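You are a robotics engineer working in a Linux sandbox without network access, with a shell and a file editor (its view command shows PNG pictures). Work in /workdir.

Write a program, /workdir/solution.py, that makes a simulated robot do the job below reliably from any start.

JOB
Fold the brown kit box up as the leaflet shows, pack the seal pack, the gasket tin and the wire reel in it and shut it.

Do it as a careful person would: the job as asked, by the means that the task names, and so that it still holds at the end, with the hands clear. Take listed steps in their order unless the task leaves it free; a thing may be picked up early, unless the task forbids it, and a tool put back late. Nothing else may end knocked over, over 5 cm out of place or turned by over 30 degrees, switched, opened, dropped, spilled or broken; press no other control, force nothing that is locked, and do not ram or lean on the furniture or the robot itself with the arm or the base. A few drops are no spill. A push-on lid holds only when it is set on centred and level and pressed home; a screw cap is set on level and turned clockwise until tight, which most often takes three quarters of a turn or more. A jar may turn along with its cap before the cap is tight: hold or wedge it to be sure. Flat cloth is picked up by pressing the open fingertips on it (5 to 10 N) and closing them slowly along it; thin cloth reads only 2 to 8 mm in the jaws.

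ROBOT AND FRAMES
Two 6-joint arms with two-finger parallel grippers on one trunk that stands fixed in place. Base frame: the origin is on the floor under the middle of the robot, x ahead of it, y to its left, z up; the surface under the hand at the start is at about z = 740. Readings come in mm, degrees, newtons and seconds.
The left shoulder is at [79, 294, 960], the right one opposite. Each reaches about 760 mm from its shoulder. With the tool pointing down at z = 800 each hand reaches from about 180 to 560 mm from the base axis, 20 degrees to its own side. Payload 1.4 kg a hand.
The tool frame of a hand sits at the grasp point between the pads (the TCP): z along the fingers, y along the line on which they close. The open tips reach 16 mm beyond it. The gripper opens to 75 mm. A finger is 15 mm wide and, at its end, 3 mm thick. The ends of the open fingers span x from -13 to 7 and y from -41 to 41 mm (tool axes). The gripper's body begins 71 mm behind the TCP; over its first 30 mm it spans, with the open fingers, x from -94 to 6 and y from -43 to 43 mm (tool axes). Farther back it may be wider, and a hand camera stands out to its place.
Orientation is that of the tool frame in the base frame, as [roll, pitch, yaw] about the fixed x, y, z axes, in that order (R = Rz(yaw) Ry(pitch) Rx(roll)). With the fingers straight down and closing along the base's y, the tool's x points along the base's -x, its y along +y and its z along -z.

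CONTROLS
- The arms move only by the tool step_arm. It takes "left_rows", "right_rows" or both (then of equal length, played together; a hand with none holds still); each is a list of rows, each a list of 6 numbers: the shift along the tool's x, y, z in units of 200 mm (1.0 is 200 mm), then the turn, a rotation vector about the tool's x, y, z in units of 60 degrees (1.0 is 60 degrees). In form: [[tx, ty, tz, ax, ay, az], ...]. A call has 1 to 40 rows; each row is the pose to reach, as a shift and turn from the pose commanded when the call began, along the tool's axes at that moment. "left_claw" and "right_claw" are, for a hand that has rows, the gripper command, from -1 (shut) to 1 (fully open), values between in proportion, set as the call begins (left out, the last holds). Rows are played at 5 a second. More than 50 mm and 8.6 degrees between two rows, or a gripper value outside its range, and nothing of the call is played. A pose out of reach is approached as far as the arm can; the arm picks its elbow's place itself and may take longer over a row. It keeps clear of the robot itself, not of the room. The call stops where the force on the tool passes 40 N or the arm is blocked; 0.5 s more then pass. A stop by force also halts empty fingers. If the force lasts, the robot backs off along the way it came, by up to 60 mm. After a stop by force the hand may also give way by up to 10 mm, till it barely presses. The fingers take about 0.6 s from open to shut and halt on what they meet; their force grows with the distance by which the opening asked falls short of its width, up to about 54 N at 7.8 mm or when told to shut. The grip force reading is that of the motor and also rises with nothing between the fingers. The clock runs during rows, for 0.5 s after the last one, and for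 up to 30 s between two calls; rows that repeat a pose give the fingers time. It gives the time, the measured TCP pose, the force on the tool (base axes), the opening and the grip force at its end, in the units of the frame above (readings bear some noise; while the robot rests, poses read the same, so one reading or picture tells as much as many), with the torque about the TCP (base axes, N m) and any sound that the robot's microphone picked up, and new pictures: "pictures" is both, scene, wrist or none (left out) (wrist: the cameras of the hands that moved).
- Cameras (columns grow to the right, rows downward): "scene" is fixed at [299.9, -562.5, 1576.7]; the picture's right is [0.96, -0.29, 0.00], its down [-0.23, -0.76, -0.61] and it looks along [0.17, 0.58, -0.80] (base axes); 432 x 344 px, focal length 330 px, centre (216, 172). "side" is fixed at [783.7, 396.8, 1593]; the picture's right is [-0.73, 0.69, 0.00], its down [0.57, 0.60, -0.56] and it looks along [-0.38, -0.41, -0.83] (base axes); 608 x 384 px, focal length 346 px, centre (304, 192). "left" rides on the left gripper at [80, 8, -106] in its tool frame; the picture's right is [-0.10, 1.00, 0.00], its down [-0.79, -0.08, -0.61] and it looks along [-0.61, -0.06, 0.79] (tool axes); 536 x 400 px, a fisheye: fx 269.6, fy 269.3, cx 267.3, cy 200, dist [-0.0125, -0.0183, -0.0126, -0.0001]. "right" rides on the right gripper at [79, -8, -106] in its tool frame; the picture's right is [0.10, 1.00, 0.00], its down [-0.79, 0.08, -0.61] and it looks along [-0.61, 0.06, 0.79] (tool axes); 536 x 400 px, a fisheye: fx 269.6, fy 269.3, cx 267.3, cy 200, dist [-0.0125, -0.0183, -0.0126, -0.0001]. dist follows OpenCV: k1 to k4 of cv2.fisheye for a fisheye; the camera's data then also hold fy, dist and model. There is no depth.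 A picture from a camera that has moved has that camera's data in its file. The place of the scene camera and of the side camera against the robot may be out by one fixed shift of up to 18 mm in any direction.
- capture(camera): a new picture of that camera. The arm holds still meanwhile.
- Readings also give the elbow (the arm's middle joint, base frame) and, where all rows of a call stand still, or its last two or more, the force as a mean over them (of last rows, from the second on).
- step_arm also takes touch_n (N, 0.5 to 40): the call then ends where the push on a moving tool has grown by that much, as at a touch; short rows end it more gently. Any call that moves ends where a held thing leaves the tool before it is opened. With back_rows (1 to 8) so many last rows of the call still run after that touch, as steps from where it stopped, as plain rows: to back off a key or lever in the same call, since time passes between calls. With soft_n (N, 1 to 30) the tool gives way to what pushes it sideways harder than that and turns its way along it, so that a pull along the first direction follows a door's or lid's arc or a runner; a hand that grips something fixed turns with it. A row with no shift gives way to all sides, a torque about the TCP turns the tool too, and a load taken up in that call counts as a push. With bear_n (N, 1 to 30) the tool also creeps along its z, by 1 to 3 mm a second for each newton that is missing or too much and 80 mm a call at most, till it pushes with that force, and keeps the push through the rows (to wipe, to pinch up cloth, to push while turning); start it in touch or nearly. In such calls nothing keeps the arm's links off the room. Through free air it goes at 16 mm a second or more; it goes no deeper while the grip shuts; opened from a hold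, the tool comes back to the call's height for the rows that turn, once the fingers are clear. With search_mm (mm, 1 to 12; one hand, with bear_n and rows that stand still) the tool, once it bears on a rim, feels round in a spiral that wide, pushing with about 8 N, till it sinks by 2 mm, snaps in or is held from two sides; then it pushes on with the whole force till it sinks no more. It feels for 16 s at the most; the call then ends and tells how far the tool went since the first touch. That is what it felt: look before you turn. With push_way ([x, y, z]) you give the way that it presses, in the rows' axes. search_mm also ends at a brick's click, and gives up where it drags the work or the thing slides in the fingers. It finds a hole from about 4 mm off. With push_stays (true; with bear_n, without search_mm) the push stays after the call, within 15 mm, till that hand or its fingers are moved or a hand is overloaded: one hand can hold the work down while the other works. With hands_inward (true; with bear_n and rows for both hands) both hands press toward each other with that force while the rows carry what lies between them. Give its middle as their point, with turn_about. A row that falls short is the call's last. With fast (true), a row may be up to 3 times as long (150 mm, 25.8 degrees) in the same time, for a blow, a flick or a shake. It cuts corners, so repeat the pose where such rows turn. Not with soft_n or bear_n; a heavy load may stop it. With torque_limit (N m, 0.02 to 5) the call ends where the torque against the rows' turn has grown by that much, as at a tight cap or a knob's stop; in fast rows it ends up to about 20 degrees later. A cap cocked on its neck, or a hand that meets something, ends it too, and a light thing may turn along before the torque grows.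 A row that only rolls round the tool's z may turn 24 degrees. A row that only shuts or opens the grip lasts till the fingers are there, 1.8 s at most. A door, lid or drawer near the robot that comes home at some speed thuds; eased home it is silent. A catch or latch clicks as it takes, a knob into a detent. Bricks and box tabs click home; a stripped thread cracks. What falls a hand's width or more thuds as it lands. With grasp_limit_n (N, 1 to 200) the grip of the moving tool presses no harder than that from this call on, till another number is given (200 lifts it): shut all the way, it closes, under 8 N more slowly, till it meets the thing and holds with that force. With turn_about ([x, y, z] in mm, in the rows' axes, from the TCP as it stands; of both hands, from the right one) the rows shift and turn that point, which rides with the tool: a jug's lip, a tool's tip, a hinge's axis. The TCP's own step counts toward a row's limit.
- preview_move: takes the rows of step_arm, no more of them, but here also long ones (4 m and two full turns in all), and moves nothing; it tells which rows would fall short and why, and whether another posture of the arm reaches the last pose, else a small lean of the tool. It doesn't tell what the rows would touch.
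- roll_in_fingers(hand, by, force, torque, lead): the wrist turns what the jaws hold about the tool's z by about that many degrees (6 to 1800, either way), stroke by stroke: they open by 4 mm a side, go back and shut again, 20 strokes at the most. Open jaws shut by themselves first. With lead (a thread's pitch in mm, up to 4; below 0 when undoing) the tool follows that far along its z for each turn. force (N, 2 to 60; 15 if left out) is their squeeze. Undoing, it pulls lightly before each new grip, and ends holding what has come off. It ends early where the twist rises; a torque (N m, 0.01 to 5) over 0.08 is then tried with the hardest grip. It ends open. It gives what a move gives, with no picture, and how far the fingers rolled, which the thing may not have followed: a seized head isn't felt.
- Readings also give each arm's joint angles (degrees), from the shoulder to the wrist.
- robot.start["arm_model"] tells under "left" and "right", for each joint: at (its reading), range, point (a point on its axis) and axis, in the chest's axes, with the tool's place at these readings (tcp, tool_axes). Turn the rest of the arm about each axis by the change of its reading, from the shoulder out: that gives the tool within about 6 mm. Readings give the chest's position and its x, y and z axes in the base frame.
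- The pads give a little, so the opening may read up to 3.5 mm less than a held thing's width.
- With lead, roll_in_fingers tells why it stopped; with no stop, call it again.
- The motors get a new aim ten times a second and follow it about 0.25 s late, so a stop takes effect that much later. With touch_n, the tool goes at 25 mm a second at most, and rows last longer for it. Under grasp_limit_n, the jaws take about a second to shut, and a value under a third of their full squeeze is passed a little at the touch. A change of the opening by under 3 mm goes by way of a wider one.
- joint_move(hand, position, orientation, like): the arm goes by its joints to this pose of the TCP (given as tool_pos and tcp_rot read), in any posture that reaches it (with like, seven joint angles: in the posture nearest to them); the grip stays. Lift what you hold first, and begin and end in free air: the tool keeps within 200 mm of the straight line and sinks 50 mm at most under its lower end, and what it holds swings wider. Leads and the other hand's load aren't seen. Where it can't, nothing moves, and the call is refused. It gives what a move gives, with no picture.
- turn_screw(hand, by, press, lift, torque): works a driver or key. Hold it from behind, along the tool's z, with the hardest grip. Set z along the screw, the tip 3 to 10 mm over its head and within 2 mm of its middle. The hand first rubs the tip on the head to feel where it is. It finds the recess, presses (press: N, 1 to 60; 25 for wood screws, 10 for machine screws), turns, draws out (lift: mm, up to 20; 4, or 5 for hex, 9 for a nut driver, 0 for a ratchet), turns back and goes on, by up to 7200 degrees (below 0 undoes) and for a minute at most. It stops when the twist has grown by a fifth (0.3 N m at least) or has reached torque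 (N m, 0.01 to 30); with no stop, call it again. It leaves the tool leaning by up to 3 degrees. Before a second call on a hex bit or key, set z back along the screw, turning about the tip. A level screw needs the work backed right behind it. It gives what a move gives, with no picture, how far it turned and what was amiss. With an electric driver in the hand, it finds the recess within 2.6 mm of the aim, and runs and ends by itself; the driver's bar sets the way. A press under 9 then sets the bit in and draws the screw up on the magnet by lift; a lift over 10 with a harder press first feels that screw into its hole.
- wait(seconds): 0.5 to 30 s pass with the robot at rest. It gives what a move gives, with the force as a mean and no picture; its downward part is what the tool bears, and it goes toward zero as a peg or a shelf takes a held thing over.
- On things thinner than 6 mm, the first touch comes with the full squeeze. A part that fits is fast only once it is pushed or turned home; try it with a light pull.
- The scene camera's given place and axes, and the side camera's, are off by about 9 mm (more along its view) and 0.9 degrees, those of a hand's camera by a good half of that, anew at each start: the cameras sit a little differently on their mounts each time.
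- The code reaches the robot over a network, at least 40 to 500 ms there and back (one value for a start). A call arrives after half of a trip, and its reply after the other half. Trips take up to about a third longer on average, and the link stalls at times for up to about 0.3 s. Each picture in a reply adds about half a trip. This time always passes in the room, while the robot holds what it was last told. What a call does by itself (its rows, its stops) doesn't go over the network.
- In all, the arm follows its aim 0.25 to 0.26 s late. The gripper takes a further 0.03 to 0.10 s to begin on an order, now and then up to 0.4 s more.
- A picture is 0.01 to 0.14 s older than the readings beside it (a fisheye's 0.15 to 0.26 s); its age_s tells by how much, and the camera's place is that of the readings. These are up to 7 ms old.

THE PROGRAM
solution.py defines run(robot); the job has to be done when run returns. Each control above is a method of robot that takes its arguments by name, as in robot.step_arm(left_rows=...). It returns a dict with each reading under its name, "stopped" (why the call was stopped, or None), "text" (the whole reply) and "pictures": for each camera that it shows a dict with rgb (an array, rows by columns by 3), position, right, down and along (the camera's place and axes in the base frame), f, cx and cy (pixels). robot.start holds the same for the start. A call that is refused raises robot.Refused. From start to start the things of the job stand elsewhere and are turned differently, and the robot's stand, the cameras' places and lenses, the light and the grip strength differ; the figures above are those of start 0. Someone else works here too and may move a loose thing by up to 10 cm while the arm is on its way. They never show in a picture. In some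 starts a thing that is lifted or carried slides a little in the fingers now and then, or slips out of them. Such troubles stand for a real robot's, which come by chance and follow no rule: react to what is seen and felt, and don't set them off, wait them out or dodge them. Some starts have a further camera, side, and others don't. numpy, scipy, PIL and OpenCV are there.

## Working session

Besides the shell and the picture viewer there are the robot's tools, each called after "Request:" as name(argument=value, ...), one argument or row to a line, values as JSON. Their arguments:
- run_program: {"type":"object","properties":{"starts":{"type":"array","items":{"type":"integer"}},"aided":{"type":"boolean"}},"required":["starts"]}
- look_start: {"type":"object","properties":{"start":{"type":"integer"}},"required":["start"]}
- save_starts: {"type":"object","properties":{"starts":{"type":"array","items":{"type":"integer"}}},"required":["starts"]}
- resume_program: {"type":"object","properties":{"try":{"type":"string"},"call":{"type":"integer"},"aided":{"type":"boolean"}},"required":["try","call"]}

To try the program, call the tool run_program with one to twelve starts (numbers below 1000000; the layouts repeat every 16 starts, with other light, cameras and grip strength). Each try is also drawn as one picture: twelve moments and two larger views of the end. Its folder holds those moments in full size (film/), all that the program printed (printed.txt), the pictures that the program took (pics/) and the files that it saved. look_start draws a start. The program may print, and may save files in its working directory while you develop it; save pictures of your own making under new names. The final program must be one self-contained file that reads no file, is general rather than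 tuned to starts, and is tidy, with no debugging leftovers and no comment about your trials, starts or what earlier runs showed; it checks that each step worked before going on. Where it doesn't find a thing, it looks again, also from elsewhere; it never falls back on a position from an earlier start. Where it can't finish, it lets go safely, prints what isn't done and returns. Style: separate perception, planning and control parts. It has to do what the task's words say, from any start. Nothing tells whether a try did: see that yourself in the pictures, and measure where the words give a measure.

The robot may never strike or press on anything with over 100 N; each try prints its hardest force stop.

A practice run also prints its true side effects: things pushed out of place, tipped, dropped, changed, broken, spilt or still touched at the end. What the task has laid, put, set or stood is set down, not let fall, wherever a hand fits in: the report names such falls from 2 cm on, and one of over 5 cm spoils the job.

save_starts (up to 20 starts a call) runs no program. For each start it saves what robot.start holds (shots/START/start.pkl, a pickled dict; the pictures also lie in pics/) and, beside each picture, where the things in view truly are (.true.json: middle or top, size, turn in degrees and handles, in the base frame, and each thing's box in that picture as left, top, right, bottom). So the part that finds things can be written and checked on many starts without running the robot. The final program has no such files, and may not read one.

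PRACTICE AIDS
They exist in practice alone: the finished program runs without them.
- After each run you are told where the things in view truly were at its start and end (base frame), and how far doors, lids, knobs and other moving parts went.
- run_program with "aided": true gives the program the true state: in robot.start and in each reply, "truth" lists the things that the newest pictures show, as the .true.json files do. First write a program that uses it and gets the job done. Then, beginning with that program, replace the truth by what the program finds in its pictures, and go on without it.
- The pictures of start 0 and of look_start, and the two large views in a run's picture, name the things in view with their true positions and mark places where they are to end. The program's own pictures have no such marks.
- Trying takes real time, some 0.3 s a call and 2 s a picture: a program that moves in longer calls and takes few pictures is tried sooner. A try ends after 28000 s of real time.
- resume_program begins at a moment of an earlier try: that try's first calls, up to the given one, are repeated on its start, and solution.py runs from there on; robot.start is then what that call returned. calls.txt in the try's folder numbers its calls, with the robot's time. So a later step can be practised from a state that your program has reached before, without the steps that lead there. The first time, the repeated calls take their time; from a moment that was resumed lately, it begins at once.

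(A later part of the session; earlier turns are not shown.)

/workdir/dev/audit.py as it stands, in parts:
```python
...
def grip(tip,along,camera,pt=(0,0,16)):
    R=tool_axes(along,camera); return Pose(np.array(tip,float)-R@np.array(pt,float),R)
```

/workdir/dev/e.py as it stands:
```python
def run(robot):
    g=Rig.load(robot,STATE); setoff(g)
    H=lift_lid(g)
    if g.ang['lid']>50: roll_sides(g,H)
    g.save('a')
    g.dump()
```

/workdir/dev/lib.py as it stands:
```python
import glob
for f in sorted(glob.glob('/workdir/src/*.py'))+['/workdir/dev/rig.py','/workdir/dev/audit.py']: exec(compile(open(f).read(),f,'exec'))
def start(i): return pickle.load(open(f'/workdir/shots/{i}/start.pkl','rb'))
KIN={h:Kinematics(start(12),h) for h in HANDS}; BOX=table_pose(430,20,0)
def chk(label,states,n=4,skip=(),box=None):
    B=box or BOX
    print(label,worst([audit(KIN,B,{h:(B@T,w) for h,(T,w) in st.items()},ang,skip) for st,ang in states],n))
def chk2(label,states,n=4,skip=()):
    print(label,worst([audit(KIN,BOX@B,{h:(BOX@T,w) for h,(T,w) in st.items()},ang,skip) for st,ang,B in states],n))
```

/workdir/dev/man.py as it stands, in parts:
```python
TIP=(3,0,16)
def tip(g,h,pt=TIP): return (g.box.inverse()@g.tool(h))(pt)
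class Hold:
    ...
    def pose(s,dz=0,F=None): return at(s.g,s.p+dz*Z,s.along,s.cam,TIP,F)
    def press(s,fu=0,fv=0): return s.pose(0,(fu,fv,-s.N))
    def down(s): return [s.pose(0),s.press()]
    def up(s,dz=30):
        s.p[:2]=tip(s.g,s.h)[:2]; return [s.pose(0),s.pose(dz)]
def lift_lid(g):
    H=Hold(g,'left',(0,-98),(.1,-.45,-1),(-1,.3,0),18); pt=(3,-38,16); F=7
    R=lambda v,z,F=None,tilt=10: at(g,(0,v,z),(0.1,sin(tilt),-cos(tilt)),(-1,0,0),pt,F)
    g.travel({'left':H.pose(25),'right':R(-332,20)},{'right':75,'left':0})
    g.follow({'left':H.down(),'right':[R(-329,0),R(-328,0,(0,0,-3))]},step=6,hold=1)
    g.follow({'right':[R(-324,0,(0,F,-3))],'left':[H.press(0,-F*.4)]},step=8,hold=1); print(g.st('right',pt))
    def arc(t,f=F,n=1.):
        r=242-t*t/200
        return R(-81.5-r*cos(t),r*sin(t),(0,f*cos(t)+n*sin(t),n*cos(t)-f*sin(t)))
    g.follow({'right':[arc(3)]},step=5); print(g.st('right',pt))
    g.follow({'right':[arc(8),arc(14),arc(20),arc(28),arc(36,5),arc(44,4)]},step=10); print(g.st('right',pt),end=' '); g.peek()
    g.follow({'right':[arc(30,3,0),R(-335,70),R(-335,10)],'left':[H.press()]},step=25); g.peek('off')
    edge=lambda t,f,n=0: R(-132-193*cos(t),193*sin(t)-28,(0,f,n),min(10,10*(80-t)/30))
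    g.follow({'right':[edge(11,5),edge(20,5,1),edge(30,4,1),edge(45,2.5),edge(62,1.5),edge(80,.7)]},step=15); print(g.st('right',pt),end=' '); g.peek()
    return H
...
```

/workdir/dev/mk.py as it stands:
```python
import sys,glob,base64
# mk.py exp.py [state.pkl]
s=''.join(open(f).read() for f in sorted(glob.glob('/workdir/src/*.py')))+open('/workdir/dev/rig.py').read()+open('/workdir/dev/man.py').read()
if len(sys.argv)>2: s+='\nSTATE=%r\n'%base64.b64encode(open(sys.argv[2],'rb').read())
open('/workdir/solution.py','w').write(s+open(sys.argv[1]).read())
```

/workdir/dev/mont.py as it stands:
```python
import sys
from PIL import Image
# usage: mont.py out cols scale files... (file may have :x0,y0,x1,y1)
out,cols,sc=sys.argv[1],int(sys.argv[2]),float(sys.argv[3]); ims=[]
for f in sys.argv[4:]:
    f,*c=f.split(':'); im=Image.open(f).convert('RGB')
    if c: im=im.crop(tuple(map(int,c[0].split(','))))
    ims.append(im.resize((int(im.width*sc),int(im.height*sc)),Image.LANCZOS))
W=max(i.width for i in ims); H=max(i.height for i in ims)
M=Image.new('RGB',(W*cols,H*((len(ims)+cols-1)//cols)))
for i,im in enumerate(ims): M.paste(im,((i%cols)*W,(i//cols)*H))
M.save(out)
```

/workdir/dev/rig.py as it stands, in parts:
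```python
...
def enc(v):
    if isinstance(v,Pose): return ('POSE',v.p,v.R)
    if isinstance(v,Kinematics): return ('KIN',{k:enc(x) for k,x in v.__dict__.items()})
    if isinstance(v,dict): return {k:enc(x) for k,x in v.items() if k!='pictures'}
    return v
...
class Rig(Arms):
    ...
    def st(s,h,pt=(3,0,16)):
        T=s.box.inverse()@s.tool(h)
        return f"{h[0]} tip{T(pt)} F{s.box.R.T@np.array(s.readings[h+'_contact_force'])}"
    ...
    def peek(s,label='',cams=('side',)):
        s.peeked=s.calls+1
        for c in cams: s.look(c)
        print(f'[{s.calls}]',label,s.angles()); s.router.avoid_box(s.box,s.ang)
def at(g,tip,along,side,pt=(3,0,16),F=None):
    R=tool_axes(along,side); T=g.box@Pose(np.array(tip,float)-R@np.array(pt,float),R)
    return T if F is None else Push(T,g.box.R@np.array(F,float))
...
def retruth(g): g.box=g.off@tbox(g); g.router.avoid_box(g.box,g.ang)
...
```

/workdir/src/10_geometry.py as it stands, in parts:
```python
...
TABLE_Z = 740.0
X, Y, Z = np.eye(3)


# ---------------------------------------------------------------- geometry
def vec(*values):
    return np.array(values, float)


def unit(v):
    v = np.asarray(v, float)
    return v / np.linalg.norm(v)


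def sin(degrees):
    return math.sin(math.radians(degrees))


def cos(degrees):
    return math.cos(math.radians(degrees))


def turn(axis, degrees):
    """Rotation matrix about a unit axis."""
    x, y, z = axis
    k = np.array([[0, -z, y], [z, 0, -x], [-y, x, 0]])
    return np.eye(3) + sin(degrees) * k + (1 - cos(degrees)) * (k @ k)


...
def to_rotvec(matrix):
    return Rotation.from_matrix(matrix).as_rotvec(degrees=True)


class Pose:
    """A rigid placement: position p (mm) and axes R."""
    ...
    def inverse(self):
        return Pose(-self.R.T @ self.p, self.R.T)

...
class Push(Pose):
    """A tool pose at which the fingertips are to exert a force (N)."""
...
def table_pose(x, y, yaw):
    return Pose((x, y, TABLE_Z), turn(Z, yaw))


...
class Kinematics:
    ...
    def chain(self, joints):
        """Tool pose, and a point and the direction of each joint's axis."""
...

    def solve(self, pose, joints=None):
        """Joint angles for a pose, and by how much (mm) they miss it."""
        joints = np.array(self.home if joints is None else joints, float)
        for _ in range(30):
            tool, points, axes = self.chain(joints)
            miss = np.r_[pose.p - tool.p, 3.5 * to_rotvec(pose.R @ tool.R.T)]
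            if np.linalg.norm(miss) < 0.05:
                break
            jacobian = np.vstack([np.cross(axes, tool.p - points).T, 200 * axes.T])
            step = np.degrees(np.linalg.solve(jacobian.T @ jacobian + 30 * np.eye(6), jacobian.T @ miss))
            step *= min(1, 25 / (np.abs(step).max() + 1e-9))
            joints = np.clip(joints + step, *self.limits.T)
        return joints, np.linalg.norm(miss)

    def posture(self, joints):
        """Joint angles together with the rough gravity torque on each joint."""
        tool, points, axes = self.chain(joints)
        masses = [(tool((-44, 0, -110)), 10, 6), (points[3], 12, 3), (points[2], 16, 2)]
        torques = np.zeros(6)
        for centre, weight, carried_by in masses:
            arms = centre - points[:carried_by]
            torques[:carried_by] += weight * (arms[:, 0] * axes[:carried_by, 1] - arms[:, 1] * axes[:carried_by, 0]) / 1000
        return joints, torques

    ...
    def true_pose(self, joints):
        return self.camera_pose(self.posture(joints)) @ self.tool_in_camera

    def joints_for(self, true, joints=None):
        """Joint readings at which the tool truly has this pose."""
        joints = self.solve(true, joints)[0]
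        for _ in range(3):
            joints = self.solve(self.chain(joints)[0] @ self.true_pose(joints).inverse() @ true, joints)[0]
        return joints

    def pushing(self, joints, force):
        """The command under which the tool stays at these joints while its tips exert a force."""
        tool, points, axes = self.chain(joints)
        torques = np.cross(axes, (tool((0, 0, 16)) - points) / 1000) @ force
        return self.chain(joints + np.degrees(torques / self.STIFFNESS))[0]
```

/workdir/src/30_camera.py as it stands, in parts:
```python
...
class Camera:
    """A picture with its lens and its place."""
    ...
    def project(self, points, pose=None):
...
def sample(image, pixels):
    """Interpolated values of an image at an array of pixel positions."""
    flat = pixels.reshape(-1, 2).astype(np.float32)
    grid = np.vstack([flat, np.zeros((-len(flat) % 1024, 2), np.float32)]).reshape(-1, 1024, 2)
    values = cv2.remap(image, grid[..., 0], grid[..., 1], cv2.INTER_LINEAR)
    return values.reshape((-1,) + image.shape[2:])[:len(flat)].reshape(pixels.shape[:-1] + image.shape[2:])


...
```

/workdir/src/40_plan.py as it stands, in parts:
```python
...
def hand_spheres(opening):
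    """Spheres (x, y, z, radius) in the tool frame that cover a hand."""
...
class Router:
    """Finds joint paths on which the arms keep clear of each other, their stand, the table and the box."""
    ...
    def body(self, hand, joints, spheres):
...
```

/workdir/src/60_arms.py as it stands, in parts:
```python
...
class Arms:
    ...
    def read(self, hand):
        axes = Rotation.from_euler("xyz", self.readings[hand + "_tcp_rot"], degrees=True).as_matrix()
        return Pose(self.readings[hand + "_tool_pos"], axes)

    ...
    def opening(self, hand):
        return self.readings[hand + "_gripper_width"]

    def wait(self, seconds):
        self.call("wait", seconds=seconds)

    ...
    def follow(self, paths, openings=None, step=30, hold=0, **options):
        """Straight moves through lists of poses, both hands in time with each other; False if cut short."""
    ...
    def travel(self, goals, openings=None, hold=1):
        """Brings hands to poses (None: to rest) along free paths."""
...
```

Request:
resume_program(
  try="004_start12",
  call=19,
  aided=true,
)

```text
start 12: the program ran to its end; ended at 113 s after 33 calls; force stops 0; side effects: kit box flap is still touched; picture: runs/024_start12/film.png
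truly, at the start (base frame, mm): brown kit box middle [424.0, 27.0, 741.0], turned -175.0 degrees; seal pack middle [353.0, 302.0, 750.0], turned 137.0 degrees; brown kit box inside top [425.0, 25.0, 743.0], turned -175.0 degrees; gasket tin middle [560.0, 323.0, 749.0], turned 17.0 degrees; wire reel middle [328.0, -395.0, 749.0], turned -145.0 degrees; brown kit box right back ear middle [322.0, -88.0, 741.0], turned to 0.0 degrees (shut 90.0, open 0.0); brown kit box right side middle [314.0, 18.0, 741.0], turned to 0.0 degrees (shut 90.0, open 0.0); diaphragm middle [370.0, 575.0, 751.0], turned -90.0 degrees; brown kit box right lid wing middle [341.0, -191.0, 741.0], turned to 0.0 degrees (shut 90.0, open 0.0); scrap tray middle [430.0, 435.0, 752.0], turned -90.0 degrees; brown kit box back wall middle [433.0, -79.0, 741.0], turned to -0.0 degrees (shut 90.0, open 0.0); ring nut middle [325.0, 670.0, 748.0], turned -90.0 degrees; brown kit box right front ear middle [305.0, 125.0, 741.0], turned to -0.0 degrees (shut 90.0, open 0.0); brown kit box lid middle [441.0, -180.0, 741.0], turned to 0.0 degrees (shut 90.0, open 0.0); brown kit box front wall middle [416.0, 133.0, 741.0], turned to -0.0 degrees (shut 90.0, open 0.0); torn diaphragm middle [500.0, 575.0, 751.0], turned -90.0 degrees
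truly, at the end (base frame, mm): brown kit box middle [428.0, 32.0, 747.0], turned -176.0 degrees; seal pack middle [353.0, 302.0, 750.0], turned 137.0 degrees; brown kit box inside top [428.0, 31.0, 748.0], turned -176.0 degrees; gasket tin middle [560.0, 323.0, 749.0], turned 17.0 degrees; wire reel middle [328.0, -395.0, 749.0], turned -145.0 degrees; brown kit box lid flap middle [427.0, -101.0, 922.0], turned to 2.3 degrees (shut 90.0, open 0.0); brown kit box right side middle [317.0, 24.0, 745.0], turned to 12.3 degrees (shut 90.0, open 0.0); brown kit box lid middle [433.0, -100.0, 825.0], turned to 86.4 degrees (shut 90.0, open 0.0); brown kit box right back ear middle [325.0, -81.0, 745.0], turned to 0.6 degrees (shut 90.0, open 0.0); brown kit box right front ear middle [310.0, 132.0, 745.0], turned to 0.1 degrees (shut 90.0, open 0.0); brown kit box right lid wing middle [332.0, -107.0, 822.0], turned to 0.0 degrees (shut 90.0, open 0.0); brown kit box left lid wing middle [533.0, -92.0, 834.0], turned to 0.0 degrees (shut 90.0, open 0.0); brown kit box back wall middle [436.0, -74.0, 748.0], turned to 2.4 degrees (shut 90.0, open 0.0); brown kit box front wall middle [420.0, 138.0, 747.0], turned to 1.1 degrees (shut 90.0, open 0.0); brown kit box wall top middle [418.0, 166.0, 748.0], turned to -0.0 degrees (shut 90.0, open 0.0); brown kit box inner wall middle [416.0, 194.0, 748.0], turned to -0.0 degrees (shut 90.0, open 0.0)
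truly, parts that move: brown kit box right back ear turns from 90 (shut) to 0 (open) degrees: 0 at the start, 0 to 0.6 on the way, 0.6 at the end; brown kit box right side turns from 90 (shut) to 0 (open) degrees: 0 at the start, 0 to 44.1 on the way, 12.3 at the end; brown kit box right lid wing turns from 90 (shut) to 0 (open) degrees: 0 at the start, 0 to 0 on the way, 0 at the end; brown kit box back wall turns from 90 (shut) to 0 (open) degrees: -0 at the start, -0.5 to 7.5 on the way, 2.4 at the end; brown kit box right front ear turns from 90 (shut) to 0 (open) degrees: -0 at the start, -0 to 0.1 on the way, 0.1 at the end; brown kit box lid turns from 90 (shut) to 0 (open) degrees: 0 at the start, 0 to 88.3 on the way, 86.4 at the end; brown kit box front wall turns from 90 (shut) to 0 (open) degrees: -0 at the start, -0 to 2.1 on the way, 1.1 at the end; brown kit box wall top turns from 90 (shut) to 0 (open) degrees: -0 at the start, -0 to -0 on the way, -0 at the end
r tip[   0.1 -323.     0.2] F[-1.  -7.7  2.6]
r tip[  -0.  -322.3   10.6] F[ 0.1 -7.2 -0.9]
r tip[  -1.8 -242.7  158. ] F[-3.  -0.6 -0.6] [25]  LID=14 box424,27,5
[27] off LID=10 box424,27,5
  # 28 ['the left forearm leant on something, up to 6 N']
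r tip[  -4.9 -192.   164.4] F[-2.9 -5.6 -0.9] [29]  LID=71 FL=2 box424,27,5
  # 30 ['the left forearm leant on something, up to 5 N']
49.5 0.0
23.1 0.4
2.3 28.8
2.3 29.4
[34] pinch LID=88 box424,27,5
  # 35 ['left hand out of reach, approached as far as the arm can: row 12 (row 12: the arm would meet the other arm; short by 12.0 mm and 0.0 degrees)']
r tip[ 112.6 -145.6  173.5] F[-2.6 -1.5  7.6] [40] roll fS=34 FW=2 LID=85 box440,29,4 t34
[42] back fS=4 BW=2 LID=87 box426,28,4 t4
r tip[-143.  -128.8  180.5] F[2.2 0.2 1.7] [48] roll nS=44 BW=7 LID=82 box403,31,4 t44
[50] back nS=4 BW=2 LID=86 box428,32,4 t4
[52] free nS=12 box428,32,4 t3
saved a at call 52
```

```bash
cd /workdir
python3 - <<'E'
s=open('dev/man.py').read()
a=s.index("def lift_lid")
s=s[:a]+'''def handle(g,t,push=0,bend=0,F=0):
    """pinch on the flap, lid at angle t"""
    d=vec(0,-cos(t),sin(t)); e=vec(0,-cos(t+bend),sin(t+bend))
    return at(g,vec(0,-130.5,1.5)+153*d+14*e,-e+.1*X,(-1,0,0),TIP,-push*d+F*np.cross(d,X))
def lift_lid(g):
    H=Hold(g,'left',(0,-10),(.08,-.33,-1),(0,1,0),18); pt=(3,-38,16); F=7
    R=lambda v,z,F=None,tilt=10: at(g,(0,v,z),(0.1,sin(tilt),-cos(tilt)),(-1,0,0),pt,F)
    g.travel({'left':H.pose(25),'right':R(-332,20)},{'right':75,'left':0})
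    g.follow({'left':H.down(),'right':[R(-329,0),R(-328,0,(0,0,-3))]},step=6,hold=1)
    g.follow({'right':[R(-324,0,(0,F,-3))],'left':[H.press(0,-F*.4)]},step=8,hold=1); print(g.st('right',pt))
    def arc(t,f=F,n=1.):
        r=242-t*t/200
        return R(-81.5-r*cos(t),r*sin(t),(0,f*cos(t)+n*sin(t),n*cos(t)-f*sin(t)))
    g.follow({'right':[arc(3)]},step=5); print(g.st('right',pt))
    g.follow({'right':[arc(8),arc(14),arc(20),arc(28),arc(36,5),arc(40,4.5)]},step=10); print(g.st('right',pt),end=' '); g.peek()
    g.follow({'right':[arc(30,3,0),R(-338,70,None,30),R(-335,6,None,45)],'left':[H.press()]},step=25); g.peek('off')
    g.follow({'right':[R(-305,6,None,45),R(-290,50,None,45),handle(g,57)]},step=20); print(g.st('right'),end=' '); g.peek()
    g.follow({'right':[handle(g,57)]},{'right':1.5},hold=4); print(g.opening('right'),g.readings['right_gripper_force'])
    g.follow({'right':[handle(g,t,3,0,1) for t in (65,75,90)]},step=25); print(g.st('right'),end=' '); g.peek()
    return H
def stick(g,s,a,F=0):
    R=turn(Y,s*a); c=vec(s*86.5,0,1.5); p=c+R@(vec(0,-130.5,168.5)-c); lean=.1+(a/100 if s<0 else -a/500)
    return at(g,p,(lean,0,-1),(-1,0,0),TIP,np.cross(Y,unit(p-c)*[1,0,1])*s*F)
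def roll_sides(g,H):
    g.follow({'left':H.up()},step=12)
    for s in (1,-1):
        H=Hold(g,'left',(s*108,0),(.1,-.3,-1),(0,1,0),18)
        g.travel({'left':H.pose(25)}); g.follow({'left':H.down()},step=8)
        g.follow({'right':[stick(g,s,a,2.5) for a in (8,16,24,32,40,48)]},step=15); g.wait(4); print(g.st('right'),end=' '); g.peek('roll')
        g.follow({'right':[stick(g,s,a) for a in (36,28)]},step=30)
        g.follow({'left':H.up(60)},step=12)
        g.follow({'right':[stick(g,s,a) for a in (14,0)]},step=30); g.peek('back',('side','right')); retruth(g)
    H=Hold(g,'left',(0,20),(.08,-.33,-1),(0,1,0),14)
    g.travel({'left':H.pose(25)}); g.follow({'left':H.down()},step=8)
    g.follow({'right':[handle(g,t,0,max(0,50-t)) for t in (75,60,45,30,15,2)]},step=30); g.wait(2); print(g.st('right'),end=' '); g.peek('down')
    g.follow({'right':[handle(g,t,0,b) for t,b in ((12,30),)]},{'right':40},hold=2)
    g.follow({'right':[handle(g,12,0,30)@Pose((0,0,-50))],'left':H.up()}); g.peek('free',('side','scene'))
'''
open('dev/man.py','w').write(s)
E
python3 dev/mk.py dev/e.py runs/004_start12/state_cal.pkl
```

```text
(no output)
```

Request:
resume_program(
  try="004_start12",
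  call=19,
  aided=true,
)

```text
start 12: the program ran to its end; ended at 127 s after 43 calls; force stops 0; side effects: none; picture: runs/025_start12/film.png
truly, at the start (base frame, mm): brown kit box middle [424.0, 27.0, 741.0], turned -175.0 degrees; seal pack middle [353.0, 302.0, 750.0], turned 137.0 degrees; brown kit box inside top [425.0, 25.0, 743.0], turned -175.0 degrees; gasket tin middle [560.0, 323.0, 749.0], turned 17.0 degrees; wire reel middle [328.0, -395.0, 749.0], turned -145.0 degrees; brown kit box right back ear middle [322.0, -88.0, 741.0], turned to 0.0 degrees (shut 90.0, open 0.0); brown kit box right side middle [314.0, 18.0, 741.0], turned to 0.0 degrees (shut 90.0, open 0.0); diaphragm middle [370.0, 575.0, 751.0], turned -90.0 degrees; brown kit box right lid wing middle [341.0, -191.0, 741.0], turned to 0.0 degrees (shut 90.0, open 0.0); scrap tray middle [430.0, 435.0, 752.0], turned -90.0 degrees; brown kit box back wall middle [433.0, -79.0, 741.0], turned to -0.0 degrees (shut 90.0, open 0.0); ring nut middle [325.0, 670.0, 748.0], turned -90.0 degrees; brown kit box right front ear middle [305.0, 125.0, 741.0], turned to -0.0 degrees (shut 90.0, open 0.0); brown kit box lid middle [441.0, -180.0, 741.0], turned to 0.0 degrees (shut 90.0, open 0.0); brown kit box front wall middle [416.0, 133.0, 741.0], turned to -0.0 degrees (shut 90.0, open 0.0); torn diaphragm middle [500.0, 575.0, 751.0], turned -90.0 degrees
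truly, at the end (base frame, mm): brown kit box middle [442.0, 59.0, 741.0], turned 179.0 degrees; seal pack middle [353.0, 302.0, 750.0], turned 137.0 degrees; brown kit box inside top [442.0, 58.0, 743.0], turned 179.0 degrees; gasket tin middle [560.0, 323.0, 749.0], turned 17.0 degrees; wire reel middle [328.0, -395.0, 749.0], turned -145.0 degrees; brown kit box lid flap middle [438.0, -233.0, 803.0], turned to 17.7 degrees (shut 90.0, open 0.0); brown kit box right side middle [334.0, 61.0, 753.0], turned to 28.1 degrees (shut 90.0, open 0.0); brown kit box front wall middle [444.0, 166.0, 742.0], turned to 1.0 degrees (shut 90.0, open 0.0); brown kit box right front ear middle [336.0, 169.0, 754.0], turned to 1.2 degrees (shut 90.0, open 0.0); brown kit box back wall middle [441.0, -47.0, 742.0], turned to 2.3 degrees (shut 90.0, open 0.0); brown kit box wall top middle [444.0, 194.0, 742.0], turned to -0.0 degrees (shut 90.0, open 0.0); brown kit box lid middle [439.0, -144.0, 768.0], turned to 16.1 degrees (shut 90.0, open 0.0); brown kit box right back ear middle [333.0, -45.0, 753.0], turned to 0.9 degrees (shut 90.0, open 0.0); brown kit box left side middle [553.0, 58.0, 747.0], turned to 14.1 degrees (shut 90.0, open 0.0); brown kit box inner wall middle [445.0, 221.0, 743.0], turned to -0.0 degrees (shut 90.0, open 0.0); brown kit box right lid wing middle [338.0, -145.0, 769.0], turned to -0.0 degrees (shut 90.0, open 0.0)
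truly, parts that move: brown kit box right back ear turns from 90 (shut) to 0 (open) degrees: 0 at the start, 0 to 0.9 on the way, 0.9 at the end; brown kit box right side turns from 90 (shut) to 0 (open) degrees: 0 at the start, -2.8 to 52.8 on the way, 28.1 at the end; brown kit box right lid wing turns from 90 (shut) to 0 (open) degrees: 0 at the start, 0 to 0 on the way, -0 at the end; brown kit box back wall turns from 90 (shut) to 0 (open) degrees: -0 at the start, -0.4 to 24.5 on the way, 2.3 at the end; brown kit box right front ear turns from 90 (shut) to 0 (open) degrees: -0 at the start, -0 to 1.3 on the way, 1.2 at the end; brown kit box lid turns from 90 (shut) to 0 (open) degrees: 0 at the start, 0 to 83 on the way, 16.1 at the end; brown kit box front wall turns from 90 (shut) to 0 (open) degrees: -0 at the start, -0 to 4.3 on the way, 1 at the end; brown kit box wall top turns from 90 (shut) to 0 (open) degrees: -0 at the start, -0 to -0 on the way, -0 at the end
r tip[  -0.3 -323.1    0.2] F[-0.  -7.3  3.4]
r tip[  -0.6 -322.4    9.7] F[ 0.1 -7.3 -0.5]
r tip[  -2.7 -261.9  146.9] F[-2.2 -3.6  0.6] [25]  BW=6 LID=40 FL=4 box424,27,5
[27] off LID=11 box424,27,5
r tip[  -1.4 -222.7  137.6] F[-2.6 -0.1 -1.1] [29]  BW=10 LID=33 box424,27,5
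2.7 10.9
r tip[  -3.4 -129.9  164.3] F[-3.5 -1.8 -0.2] [32]  BW=7 LID=83 box424,27,5
r tip[  94.3 -152.3  170.1] F[-2.5 -2.2  6.3] [38] roll fS=30 FW=2 LID=78 FL=8 box435,38,5 t30
[43] back fS=18 LID=80 FL=9 box380,53,4 t18
r tip[-151.3 -133.7  174.7] F[2.8 0.1 0.2] [48] roll nS=53 BW=24 LID=69 FL=2 box370,49,8 t53
  # 51 ['right hand out of reach, approached as far as the arm can: row 1 (row 1: the arm would meet the other arm; short by 14.0 mm and 2.0 degrees)']
[53] back nS=37 BW=14 LID=75 box404,60,5 t38
r tip[  11.  -288.1   28.4] F[ 1.4 -0.9  1.7] [58] down nS=28 fS=14 LID=9 FL=38 box442,59,-1
[62] free BW=2 LID=16 FL=18 box442,59,-1
saved a at call 62
```

```bash
cd /workdir && python3 - <<'E'
exec(open('dev/lib.py').read())
for h,v,cam in (('right',-130,(-1,0,0)),('left',0,(0,1,0))):
  k=KIN[h]
  for z in (3,50,110,170,220):
    out=[]
    for u in (-150,-100,-50,0,50,100,150):
        for lean in range(-30,70,2):
            q,miss=k.solve(BOX@grip((u,v,z),(sin(lean),0,-cos(lean)),cam))
            if miss<.5: break
        out.append(lean)
    print(h,z,out)
E
```

```text
right 3 [-30, -30, -28, -18, -8, 4, 16]
right 50 [-30, -30, -26, -16, -6, 6, 16]
right 110 [-30, -28, -20, -10, -2, 8, 20]
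right 170 [-26, -18, -12, -4, 4, 14, 24]
right 220 [-14, -8, -2, 4, 12, 20, 30]
left 3 [-30, -30, -22, -12, 0, 10, 22]
left 50 [-30, -28, -18, -10, 2, 12, 24]
left 110 [-30, -22, -12, -4, 6, 16, 26]
left 170 [-18, -12, -4, 4, 12, 22, 30]
left 220 [-6, -2, 4, 10, 18, 26, 36]
```

```bash
cd /workdir && ls v | head -50; ls shots/0 shots/0/pics; python3 - <<'E'
exec(open('dev/lib.py').read())
ims=[]
for i in range(16):
    s=start(i); xs=np.arange(100,800,3.); ys=np.arange(600,-600,-3.)
    P=np.stack(list(np.meshgrid(xs,ys))+[np.full((len(ys),len(xs)),741.)],-1)
    c=Camera(s['pictures']['scene']); uv=c.project(P); im=sample(c.rgb,uv).astype(np.uint8).copy()
    for x in (200,300,400,500,600,700): cv2.line(im,((x-100)//3,0),((x-100)//3,400),(0,0,255) if x!=300 else (255,0,0),1)
    cv2.line(im,(0,200),(233,200),(0,200,0),1)
    cv2.putText(im,str(i),(5,20),0,.7,(255,255,0),2); ims.append(im)
cv2.imwrite('v/top.png',np.vstack([np.hstack(ims[:8]),np.hstack(ims[8:])])[...,::-1])
E
```

```text
a.png
all_scene.png
avg.npy
leaf.png
res.pkl
s0_left.png
s0_right.png
s0_scene.png
s0_side.png
wr.png
shots/0:
pics
start.pkl

shots/0/pics:
000_left.json
000_left.png
000_left.true.json
000_right.json
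000_right.png
000_right.true.json
000_scene.json
000_scene.png
000_scene.true.json
000_side.json
000_side.png
000_side.true.json
```

View /workdir/v/top.png

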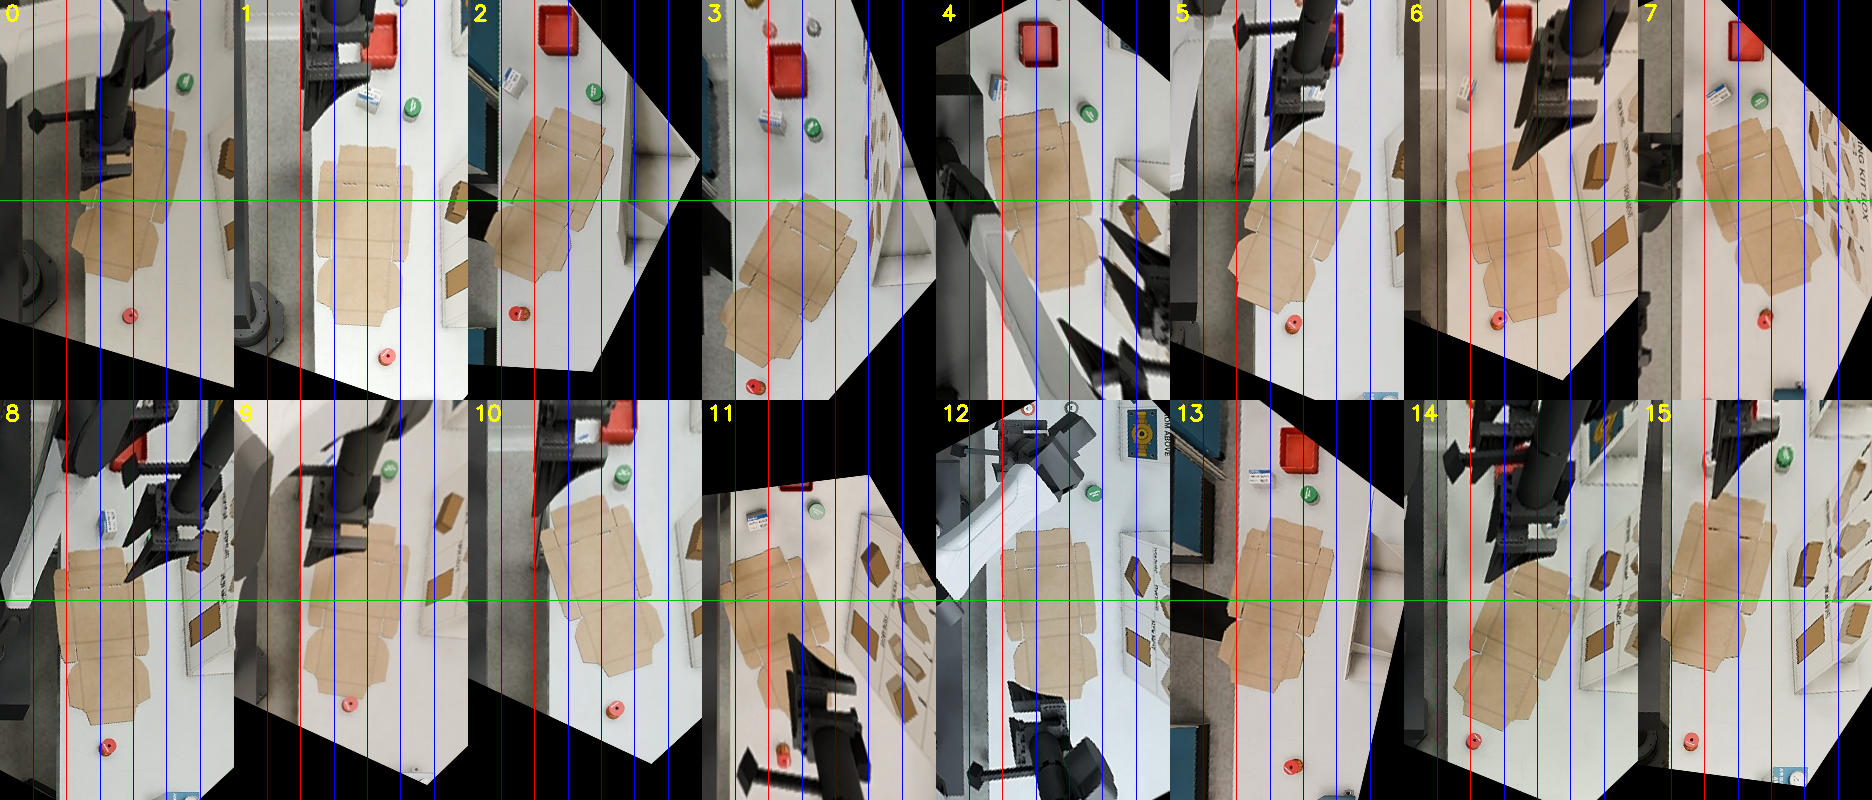

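```bash
cd /workdir
python3 - <<'E'
s=open('src/10_geometry.py').read()
a=s.index("    def solve(self"); b=s.index("    def posture(self")
s=s[:a]+'''    def solve(self, pose, joints=None, spare=0):
        """Joint angles for a pose, and by how much they miss it. At a limit the tool leans about its fingertips."""
        joints = np.array(self.home if joints is None else joints, float)
        low, high = self.limits[:, 0] + spare, self.limits[:, 1] - spare
        for _ in range(30):
            tool, points, axes = self.chain(joints)
            tip = tool(TIP)
            miss = np.r_[pose(TIP) - tip, 3.5 * to_rotvec(pose.R @ tool.R.T)]
            jacobian = np.vstack([np.cross(axes, tip - points).T, 200 * axes.T])
            step = np.linalg.solve(jacobian.T @ jacobian + 30 * np.eye(6), jacobian.T @ miss)
            held = ((joints >= high) & (step > 0)) | ((joints <= low) & (step < 0))
            if held.any():
                weights = vec(1, 1, 1, 0.08, 0.08, 0.08)
                jacobian = jacobian * weights[:, None] * ~held
                step = np.linalg.solve(jacobian.T @ jacobian + 30 * np.eye(6), jacobian.T @ (miss * weights))
            step = np.degrees(step)
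            joints = np.clip(joints + step * min(1, 25 / (np.abs(step).max() + 1e-9)), low, high)
            if np.abs(step).max() < 0.02:
                break
        return joints, np.linalg.norm(miss)

'''+s[b:]
a=s.index("    def joints_for(self"); b=s.index("    def pushing(self")
s=s[:a]+'''    def joints_for(self, true, joints=None):
        """Joint readings at which the tool truly has this pose, with room left in the wrist for a push."""
        joints = self.solve(true, joints)[0]
        spare = np.full(6, 2.0)
        for _ in range(3):
            spare[3] = 2 + max(0, self.strain(joints, getattr(true, "force", np.zeros(3)))[3])
            joints = self.solve(self.chain(joints)[0] @ self.true_pose(joints).inverse() @ true, joints, spare)[0]
        return joints

    def strain(self, joints, force):
        """How far the soft joints give way (degrees) while the tips exert a force."""
        tool, points, axes = self.chain(joints)
        return np.degrees(np.cross(axes, (tool(TIP) - points) / 1000) @ force / self.STIFFNESS)

    def pushing(self, joints, force):
        """The command under which the tool stays at these joints while its tips exert a force."""
        return self.chain(np.clip(joints + self.strain(joints, force), *(self.limits + (0.5, -0.5)).T))[0]

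'''
s=s.replace("X, Y, Z = np.eye(3)\n","X, Y, Z = np.eye(3)\nTIP = np.array([3.0, 0, 16])  # between the fingertips, in the tool frame\n")
open('src/10_geometry.py','w').write(s)
s=open('dev/man.py').read().replace("TIP=(3,0,16)\n",""); open('dev/man.py','w').write(s)
E
cat >> dev/lib.py <<'E'
RT=Router(KIN)
def G(tip,along,cam,F=(0,0,0),pt=TIP): return Push(grip(tip,along,cam,pt),F)
def arm(h,T,w,B,q=None):
    k=KIN[h]; q=k.joints_for(Push(B@T,B.R@getattr(T,'force',np.zeros(3))),q); qc=q+k.strain(q,B.R@getattr(T,'force',np.zeros(3))); sp=hand_spheres(w)
    return q,RT.body(h,q,sp),RT.body(h,qc,sp)
def apart(L,R,B=BOX,wl=0,wr=0):
    a=arm('left',L,wl,B); b=arm('right',R,wr,B); return round(RT.apart(a[1],b[1])),round(RT.apart(a[2],b[2]))
E
python3 - <<'E'
exec(open('/workdir/dev/lib.py').read())
k=KIN['right']; t=time.time()
for u in (0,100,150,200):
    T=BOX@G((u,-130,170),(0,0,-1),(-1,0,0)); q=k.joints_for(T); P=k.chain(q)[0]; print(u,q,P(TIP)-T(TIP),P.R[:,2]*100)
print(time.time()-t)
B=table_pose(424,27,5)
print('024 refused',apart(G((0,-98,25),(.1,-.45,-1),(-1,.3,0)),G((0,-130,165),(.1,0,-1),(-1,0,0)),B))
print('024 leant',apart(G((0,-98,3),(.1,-.45,-1),(-1,.3,0)),G((0,-180,165),(.1,0,-1),(-1,0,0)),B))
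print('025 refused',apart(G((-108,0,63),(.1,-.3,-1),(0,1,0)),G((-90,-130,188),(.38,0,-1),(-1,0,0)),B))
print('025 ok',apart(G((-108,0,3),(.1,-.3,-1),(0,1,0)),G((-90,-130,188),(.38,0,-1),(-1,0,0)),B))
print('025 ok',apart(G((0,-10,3),(.08,-.33,-1),(0,1,0)),G((0,-130,168),(.1,0,-1),(-1,0,0)),B))
print('021 refused',apart(G((-95,40,69),(.2,-.08,-1),(0,1,0),(5,0,0),(3,-20,16)),G((100,-20,3),(.12,.5,-1),(0,-1,0),(0,0,-18)),B,40))
E
```

```text
0 [24.5 45.1 54.2 80.7 90.  24.5] [-0. -0. -0.] [   0.    0. -100.]
100 [20.2 56.5 36.7 74.9 89.9 20.4] [ -8.6  -3.1 -17.9] [ 19.2   7.2 -97.9]
150 [18.5 59.3 34.5 73.8 90.  18.7] [-43.9 -14.7 -31. ] [ 20.5   6.9 -97.6]
200 [17.1 61.5 32.9 73.5 90.  17.3] [-86.2 -26.5 -42.9] [ 19.9   6.2 -97.8]
0.297222375869751
024 refused (3, 3)
024 leant (51, 51)
025 refused (10, 10)
025 ok (39, 39)
025 ok (35, 35)
021 refused (9, 16)
```

```bash
cd /workdir && python3 - <<'E'
s=open('src/10_geometry.py').read()
a=s.index("        for _ in range(30):\n            tool, points"); b=s.index("    def posture(self")
s=s[:a]+'''        weights = np.ones(6)
        for _ in range(40):
            tool, points, axes = self.chain(joints)
            tip = tool(TIP)
            miss = np.r_[pose(TIP) - tip, 3.5 * to_rotvec(pose.R @ tool.R.T)]
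            jacobian = np.vstack([np.cross(axes, tip - points).T, 200 * axes.T]) * weights[:, None]
            for _ in range(2):
                step = np.degrees(np.linalg.solve(jacobian.T @ jacobian + 30 * np.eye(6), jacobian.T @ (miss * weights)))
                held = ((joints >= high) & (step > 0)) | ((joints <= low) & (step < 0))
                if not held.any():
                    break
                jacobian[:, held] = 0
                weights[3:] = 0.1
            joints = np.clip(joints + step * min(1, 20 / (np.abs(step).max() + 1e-9)), low, high)
            if np.abs(step).max() < 0.02:
                break
        return joints, np.linalg.norm(miss)

'''+s[b:]
open('src/10_geometry.py','w').write(s)
E
python3 - <<'E'
exec(open('/workdir/dev/lib.py').read())
k=KIN['right']; t=time.time()
for u in (0,100,150,200,250):
    T=BOX@G((u,-130,170),(0,0,-1),(-1,0,0)); q=k.joints_for(T); P=k.chain(q)[0]; print(u,q,P(TIP)-T(TIP),P.R[:,2]*100)
print(time.time()-t)
B=table_pose(424,27,5)
for h,T in (('left',G((0,-98,3),(.1,-.45,-1),(-1,.3,0))),('right',G((0,-180,165),(.1,0,-1),(-1,0,0)))):
    q,b,_=arm(h,T,0,B); print(q); print(B.inverse()(KIN[h].chain(q)[1]).round()); print(B.inverse()(b[0][-10:-8]))
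E
python3 dev/mont.py v/a.png 2 1.3 runs/024_start12/film/0{3,4}*.png 2>/dev/null || ls runs/024_start12/film
```

```text
0 [24.5 45.1 54.2 80.7 90.  24.5] [-0. -0. -0.] [   0.    0. -100.]
100 [20.  64.9 16.2 86.  89.7 20.9] [-0.3 -0.1 -0.2] [ 20.9   8.1 -97.5]
150 [18.5 74.   4.  86.  90.  18.7] [-23.4  -7.8 -26.4] [ 26.1   8.8 -96.1]
200 [17.1 75.5  4.  86.  90.  17.3] [-71.1 -21.9 -39.4] [ 23.9   7.5 -96.8]
250 [15.9 76.7  4.  86.  89.9 16.2] [-119.6  -34.   -50.6] [ 22.    6.4 -97.3]
0.4080464839935303
[37.5 58.7 71.1 29.5 76.1 30.6]
[[-339.  303.  179.]
 [-324.  290.  220.]
 [-158.  138.  357.]
 [   9.  -16.  247.]
 [  56.  -58.  191.]
 [  32.  -48.  145.]]
[[ 59.6 -61.9 193.1]
 [ 75.5 -76.4 201.2]]
[20.2 36.2 69.5 68.8 91.5 15.2]
[[-391. -294.  179.]
 [-372. -289.  220.]
 [-221. -248.  433.]
 [  22. -182.  425.]
 [  67. -170.  355.]
 [  32. -180.  316.]]
[[  71.9 -168.2  355.1]
 [  94.  -162.2  357.3]]
```

```bash
cd /workdir && python3 - <<'E'
s=open('src/10_geometry.py').read()
s=s.replace("""            for _ in range(2):
                step""","""            for _ in range(4):
                step""").replace("jacobian[:, held] = 0\n","jacobian[:, np.flatnonzero(held)[-1]] = 0\n")
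s=s.replace("""                weights[3:] = 0.1
""","""                jacobian[3:] *= 0.1 / weights[3]
                weights[3:] = 0.1
""")
open('src/10_geometry.py','w').write(s)
E
python3 - <<'E'
exec(open('/workdir/dev/lib.py').read())
k=KIN['right']; t=time.time()
for u in (0,100,150,200,250):
    T=BOX@G((u,-130,170),(0,0,-1),(-1,0,0)); q=k.joints_for(T); P=k.chain(q)[0]; print(u,q,P(TIP)-T(TIP),P.R[:,2]*100)
print(time.time()-t)
k=KIN['left']
for u in (100,150,200):
    T=Push(BOX@G((u,30,10),(0,-.4,-1),(0,1,0)),(-5,0,0)); q=k.joints_for(T); P=k.chain(q)[0]; print(u,q,P(TIP)-T(TIP),P.R[:,2]*100,k.strain(q,T.force))
E
python3 dev/mont.py v/a.png 2 1.3 runs/024_start12/film/0{3,4}*.png; ls runs/024_start12/film
```

```text
0 [24.5 45.1 54.2 80.7 90.  24.5] [-0. -0. -0.] [   0.    0. -100.]
100 [20.  64.9 16.2 86.  89.7 20.9] [-0.3 -0.1 -0.2] [ 20.9   8.1 -97.5]
150 [18.5 74.   4.  86.  90.  18.7] [-23.4  -7.8 -26.4] [ 26.1   8.8 -96.1]
200 [17.1 75.5  4.  86.  90.  17.3] [-71.1 -21.9 -39.4] [ 23.9   7.5 -96.8]
250 [15.9 76.7  4.  86.  89.9 16.2] [-119.6  -34.   -50.6] [ 22.    6.4 -97.3]
0.39014101028442383
100 [ 25.6  66.8  49.5  53.9  70.4 -62.7] [-0.  0. -0.] [  0.  -37.1 -92.8] [ 0.9  0.7  1.   6.7 -2.4  1.3]
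150 [ 23.5  89.5   4.   76.8  70.1 -64.8] [-18.6   8.   -1.9] [  1.  -37.5 -92.7] [ 0.9  0.7  0.7  6.8 -2.2  1.3]
200 [ 21.6  89.9   4.   75.7  69.9 -66.5] [-56.8  22.3  -5.2] [  3.  -38.2 -92.4] [ 0.8  0.7  0.7  6.9 -2.1  1.3]
00_19s.png
01_29s.png
02_39s.png
03_56s.png
04_61s.png
05_67s.png
06_75s.png
07_82s.png
08_88s.png
09_104s.png
10_110s.png
11_113s.png
```

View /workdir/v/a.png

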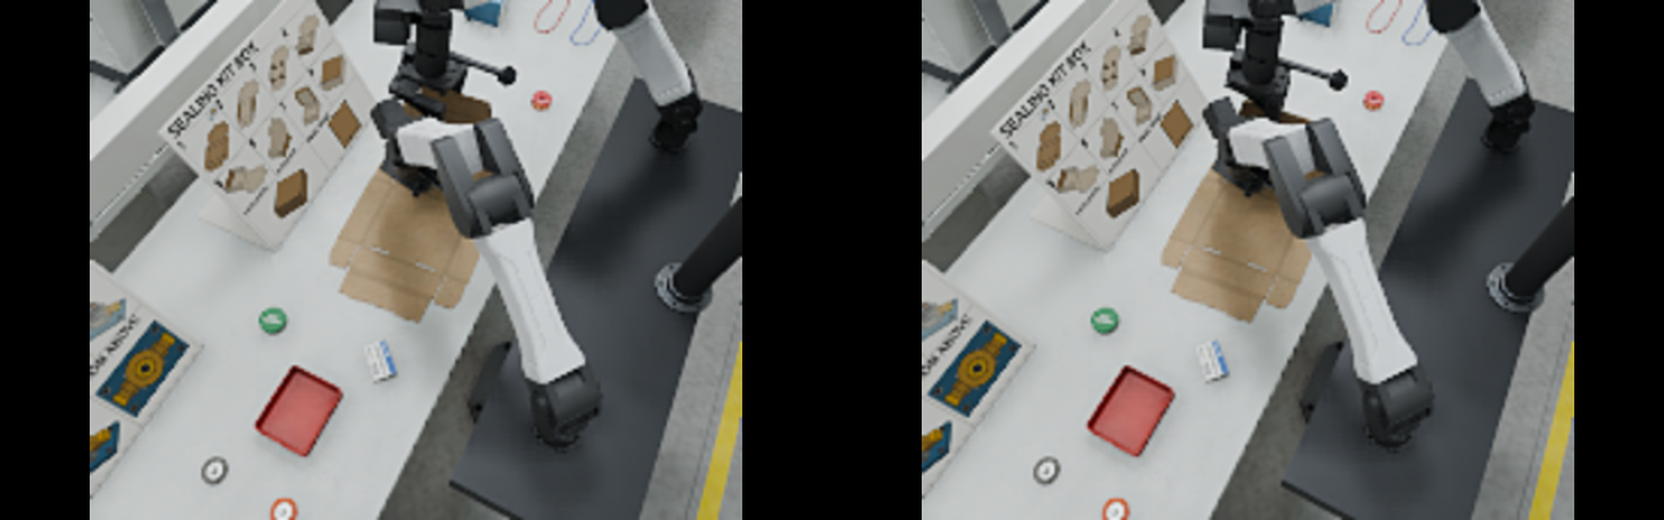

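```bash
cd /workdir && python3 - <<'E'
s=open('src/10_geometry.py').read()
s=s.replace("""        spare = np.full(6, 2.0)
""","""        spare = vec(2, 2, 26, 2, 2, 2)
""").replace("""        joints = self.solve(true, joints)[0]
        spare = vec(2, 2, 26, 2, 2, 2)
""","""        spare = vec(2, 2, 26, 2, 2, 2)
        joints = self.solve(true, joints, spare)[0]
""").replace("with room left in the wrist for a push","with the elbow bent and room in the wrist for a push")
open('src/10_geometry.py','w').write(s)
E
python3 - <<'E'
exec(open('/workdir/dev/lib.py').read())
k=KIN['right']; t=time.time()
for u in (0,100,150,200,250):
    T=BOX@G((u,-130,170),(0,0,-1),(-1,0,0)); q=k.joints_for(T); P=k.chain(q)[0]; print(u,q,P(TIP)-T(TIP),P.R[:,2]*100)
print(time.time()-t)
k=KIN['left']
for cam in ((0,1,0),(-1,0,0),(1,1,0)):
 for u in (100,135,180):
    T=Push(BOX@G((u,30,10),(0,-.4,-1),cam),(-5,0,0)); q=k.joints_for(T); P=k.chain(q)[0]; print(u,q,P(TIP)-T(TIP),P.R[:,2]*100,k.strain(q,T.force))
E
```

```text
0 [24.5 45.1 54.2 80.7 90.  24.5] [-0. -0. -0.] [   0.    0. -100.]
100 [20.  59.  28.  79.2 89.7 21. ] [-0.3 -0.1 -0.2] [ 22.3   8.7 -97.1]
150 [18.3 59.8 28.  68.6 89.7 19.9] [-0.6 -0.2 -0.3] [ 37.9  13.1 -91.6]
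200 [17.  61.5 28.  57.3 89.8 19. ] [-0.8 -0.2 -0.3] [ 52.4  16.3 -83.6]
250 [15.8 64.  28.  44.8 90.1 18.2] [-1.1 -0.3 -0.4] [ 65.9  18.4 -72.9]
0.08423805236816406
100 [ 25.6  66.8  49.5  53.9  70.4 -62.7] [-0.  0. -0.] [  0.  -37.1 -92.8] [ 0.9  0.7  1.   6.7 -2.4  1.3]
135 [ 24.1  77.6  28.   62.6  70.3 -63.8] [-0.1  0.  -0. ] [  3.8 -38.7 -92.1] [ 0.9  0.7  0.9  6.8 -2.3  1.3]
180 [ 22.4  78.5  28.   52.7  70.3 -63.9] [-0.3  0.1 -0. ] [ 18.  -43.8 -88.1] [ 0.9  0.7  0.9  6.6 -2.2  1.3]
100 [19.4 79.4 28.  63.4 69.6 21.4] [-0.  0. -0.] [  2.6 -37.9 -92.5] [ 0.9  0.7  0.9  6.6 -1.9 -0. ]
135 [18.2 79.5 28.  56.  69.9 23.1] [-0.2  0.1 -0. ] [ 14.5 -40.9 -90.1] [ 0.9  0.7  0.9  6.6 -2.1 -0. ]
180 [16.9 80.4 28.  45.6 70.7 25.6] [-0.5  0.1 -0. ] [ 29.9 -43.6 -84.9] [ 0.9  0.7  0.9  6.4 -2.3  0. ]
100 [  25.9   56.7   70.7   42.7   70.5 -109.5] [-0.  0. -0.] [  0.  -37.1 -92.8] [ 0.9  0.7  1.1  6.5 -2.4  0.9]
135 [  24.2   65.6   53.1   52.    70.2 -111.3] [-0.  0. -0.] [  0.  -37.1 -92.8] [ 0.9  0.7  1.   6.6 -2.3  0.9]
180 [  22.4   78.5   28.    61.2   70.  -112.5] [-0.1  0.  -0. ] [  5.5 -39.2 -91.8] [ 0.9  0.7  0.9  6.6 -2.2  0.9]
```

```bash
cd /workdir && python3 - <<'E'
s=open('dev/man.py').read()
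a=s.index("def stick"); b=s.index("    H=Hold(g,'left',(0,20)")
s=s[:a]+'''def stick(g,s,a,F=0):
    R=turn(Y,s*a); c=vec(s*86.5,0,1.5); p=c+R@(vec(-s*40,-130.5,168.5)-c)
    return at(g,p,(.1+(a/300 if s<0 else 0),0,-1),(-1,0,0),TIP,np.cross(Y,unit(p-c)*[1,0,1])*s*F)
def roll_sides(g,H):
    g.follow({'left':H.up()},step=12)
    for s in (1,-1):
        H=Hold(g,'left',(s*110,10),(.1,-.4,-1),(0,1,0),18)
        g.follow({'right':[]},{'right':12},hold=1); g.follow({'right':[stick(g,s,0)]},hold=1)
        g.travel({'left':H.pose(25)}); g.follow({'left':H.down(),'right':[]},{'right':1.5},step=8)
        g.follow({'right':[stick(g,s,a,2.) for a in (8,16,24,32,40,48)]},step=15); g.wait(4); print(g.st('right'),end=' '); g.peek('roll')
        g.follow({'right':[stick(g,s,a) for a in (36,28)]},step=30)
        g.follow({'left':H.up(45),'right':[]},{'right':12},step=12)
        g.follow({'right':[stick(g,s,a) for a in (14,0)]+[handle(g,90)]},step=30); g.peek('back',('side','right')); retruth(g)
    g.follow({'right':[handle(g,90)]},{'right':1.5},hold=2)
'''+s[b:]
s=s.replace("(75,60,45,30,15,2)]","(75,60,45,30,15,5,-3)]")
open('dev/man.py','w').write(s)
E
python3 dev/mk.py dev/e.py runs/004_start12/state_cal.pkl
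```

```text
(no output)
```

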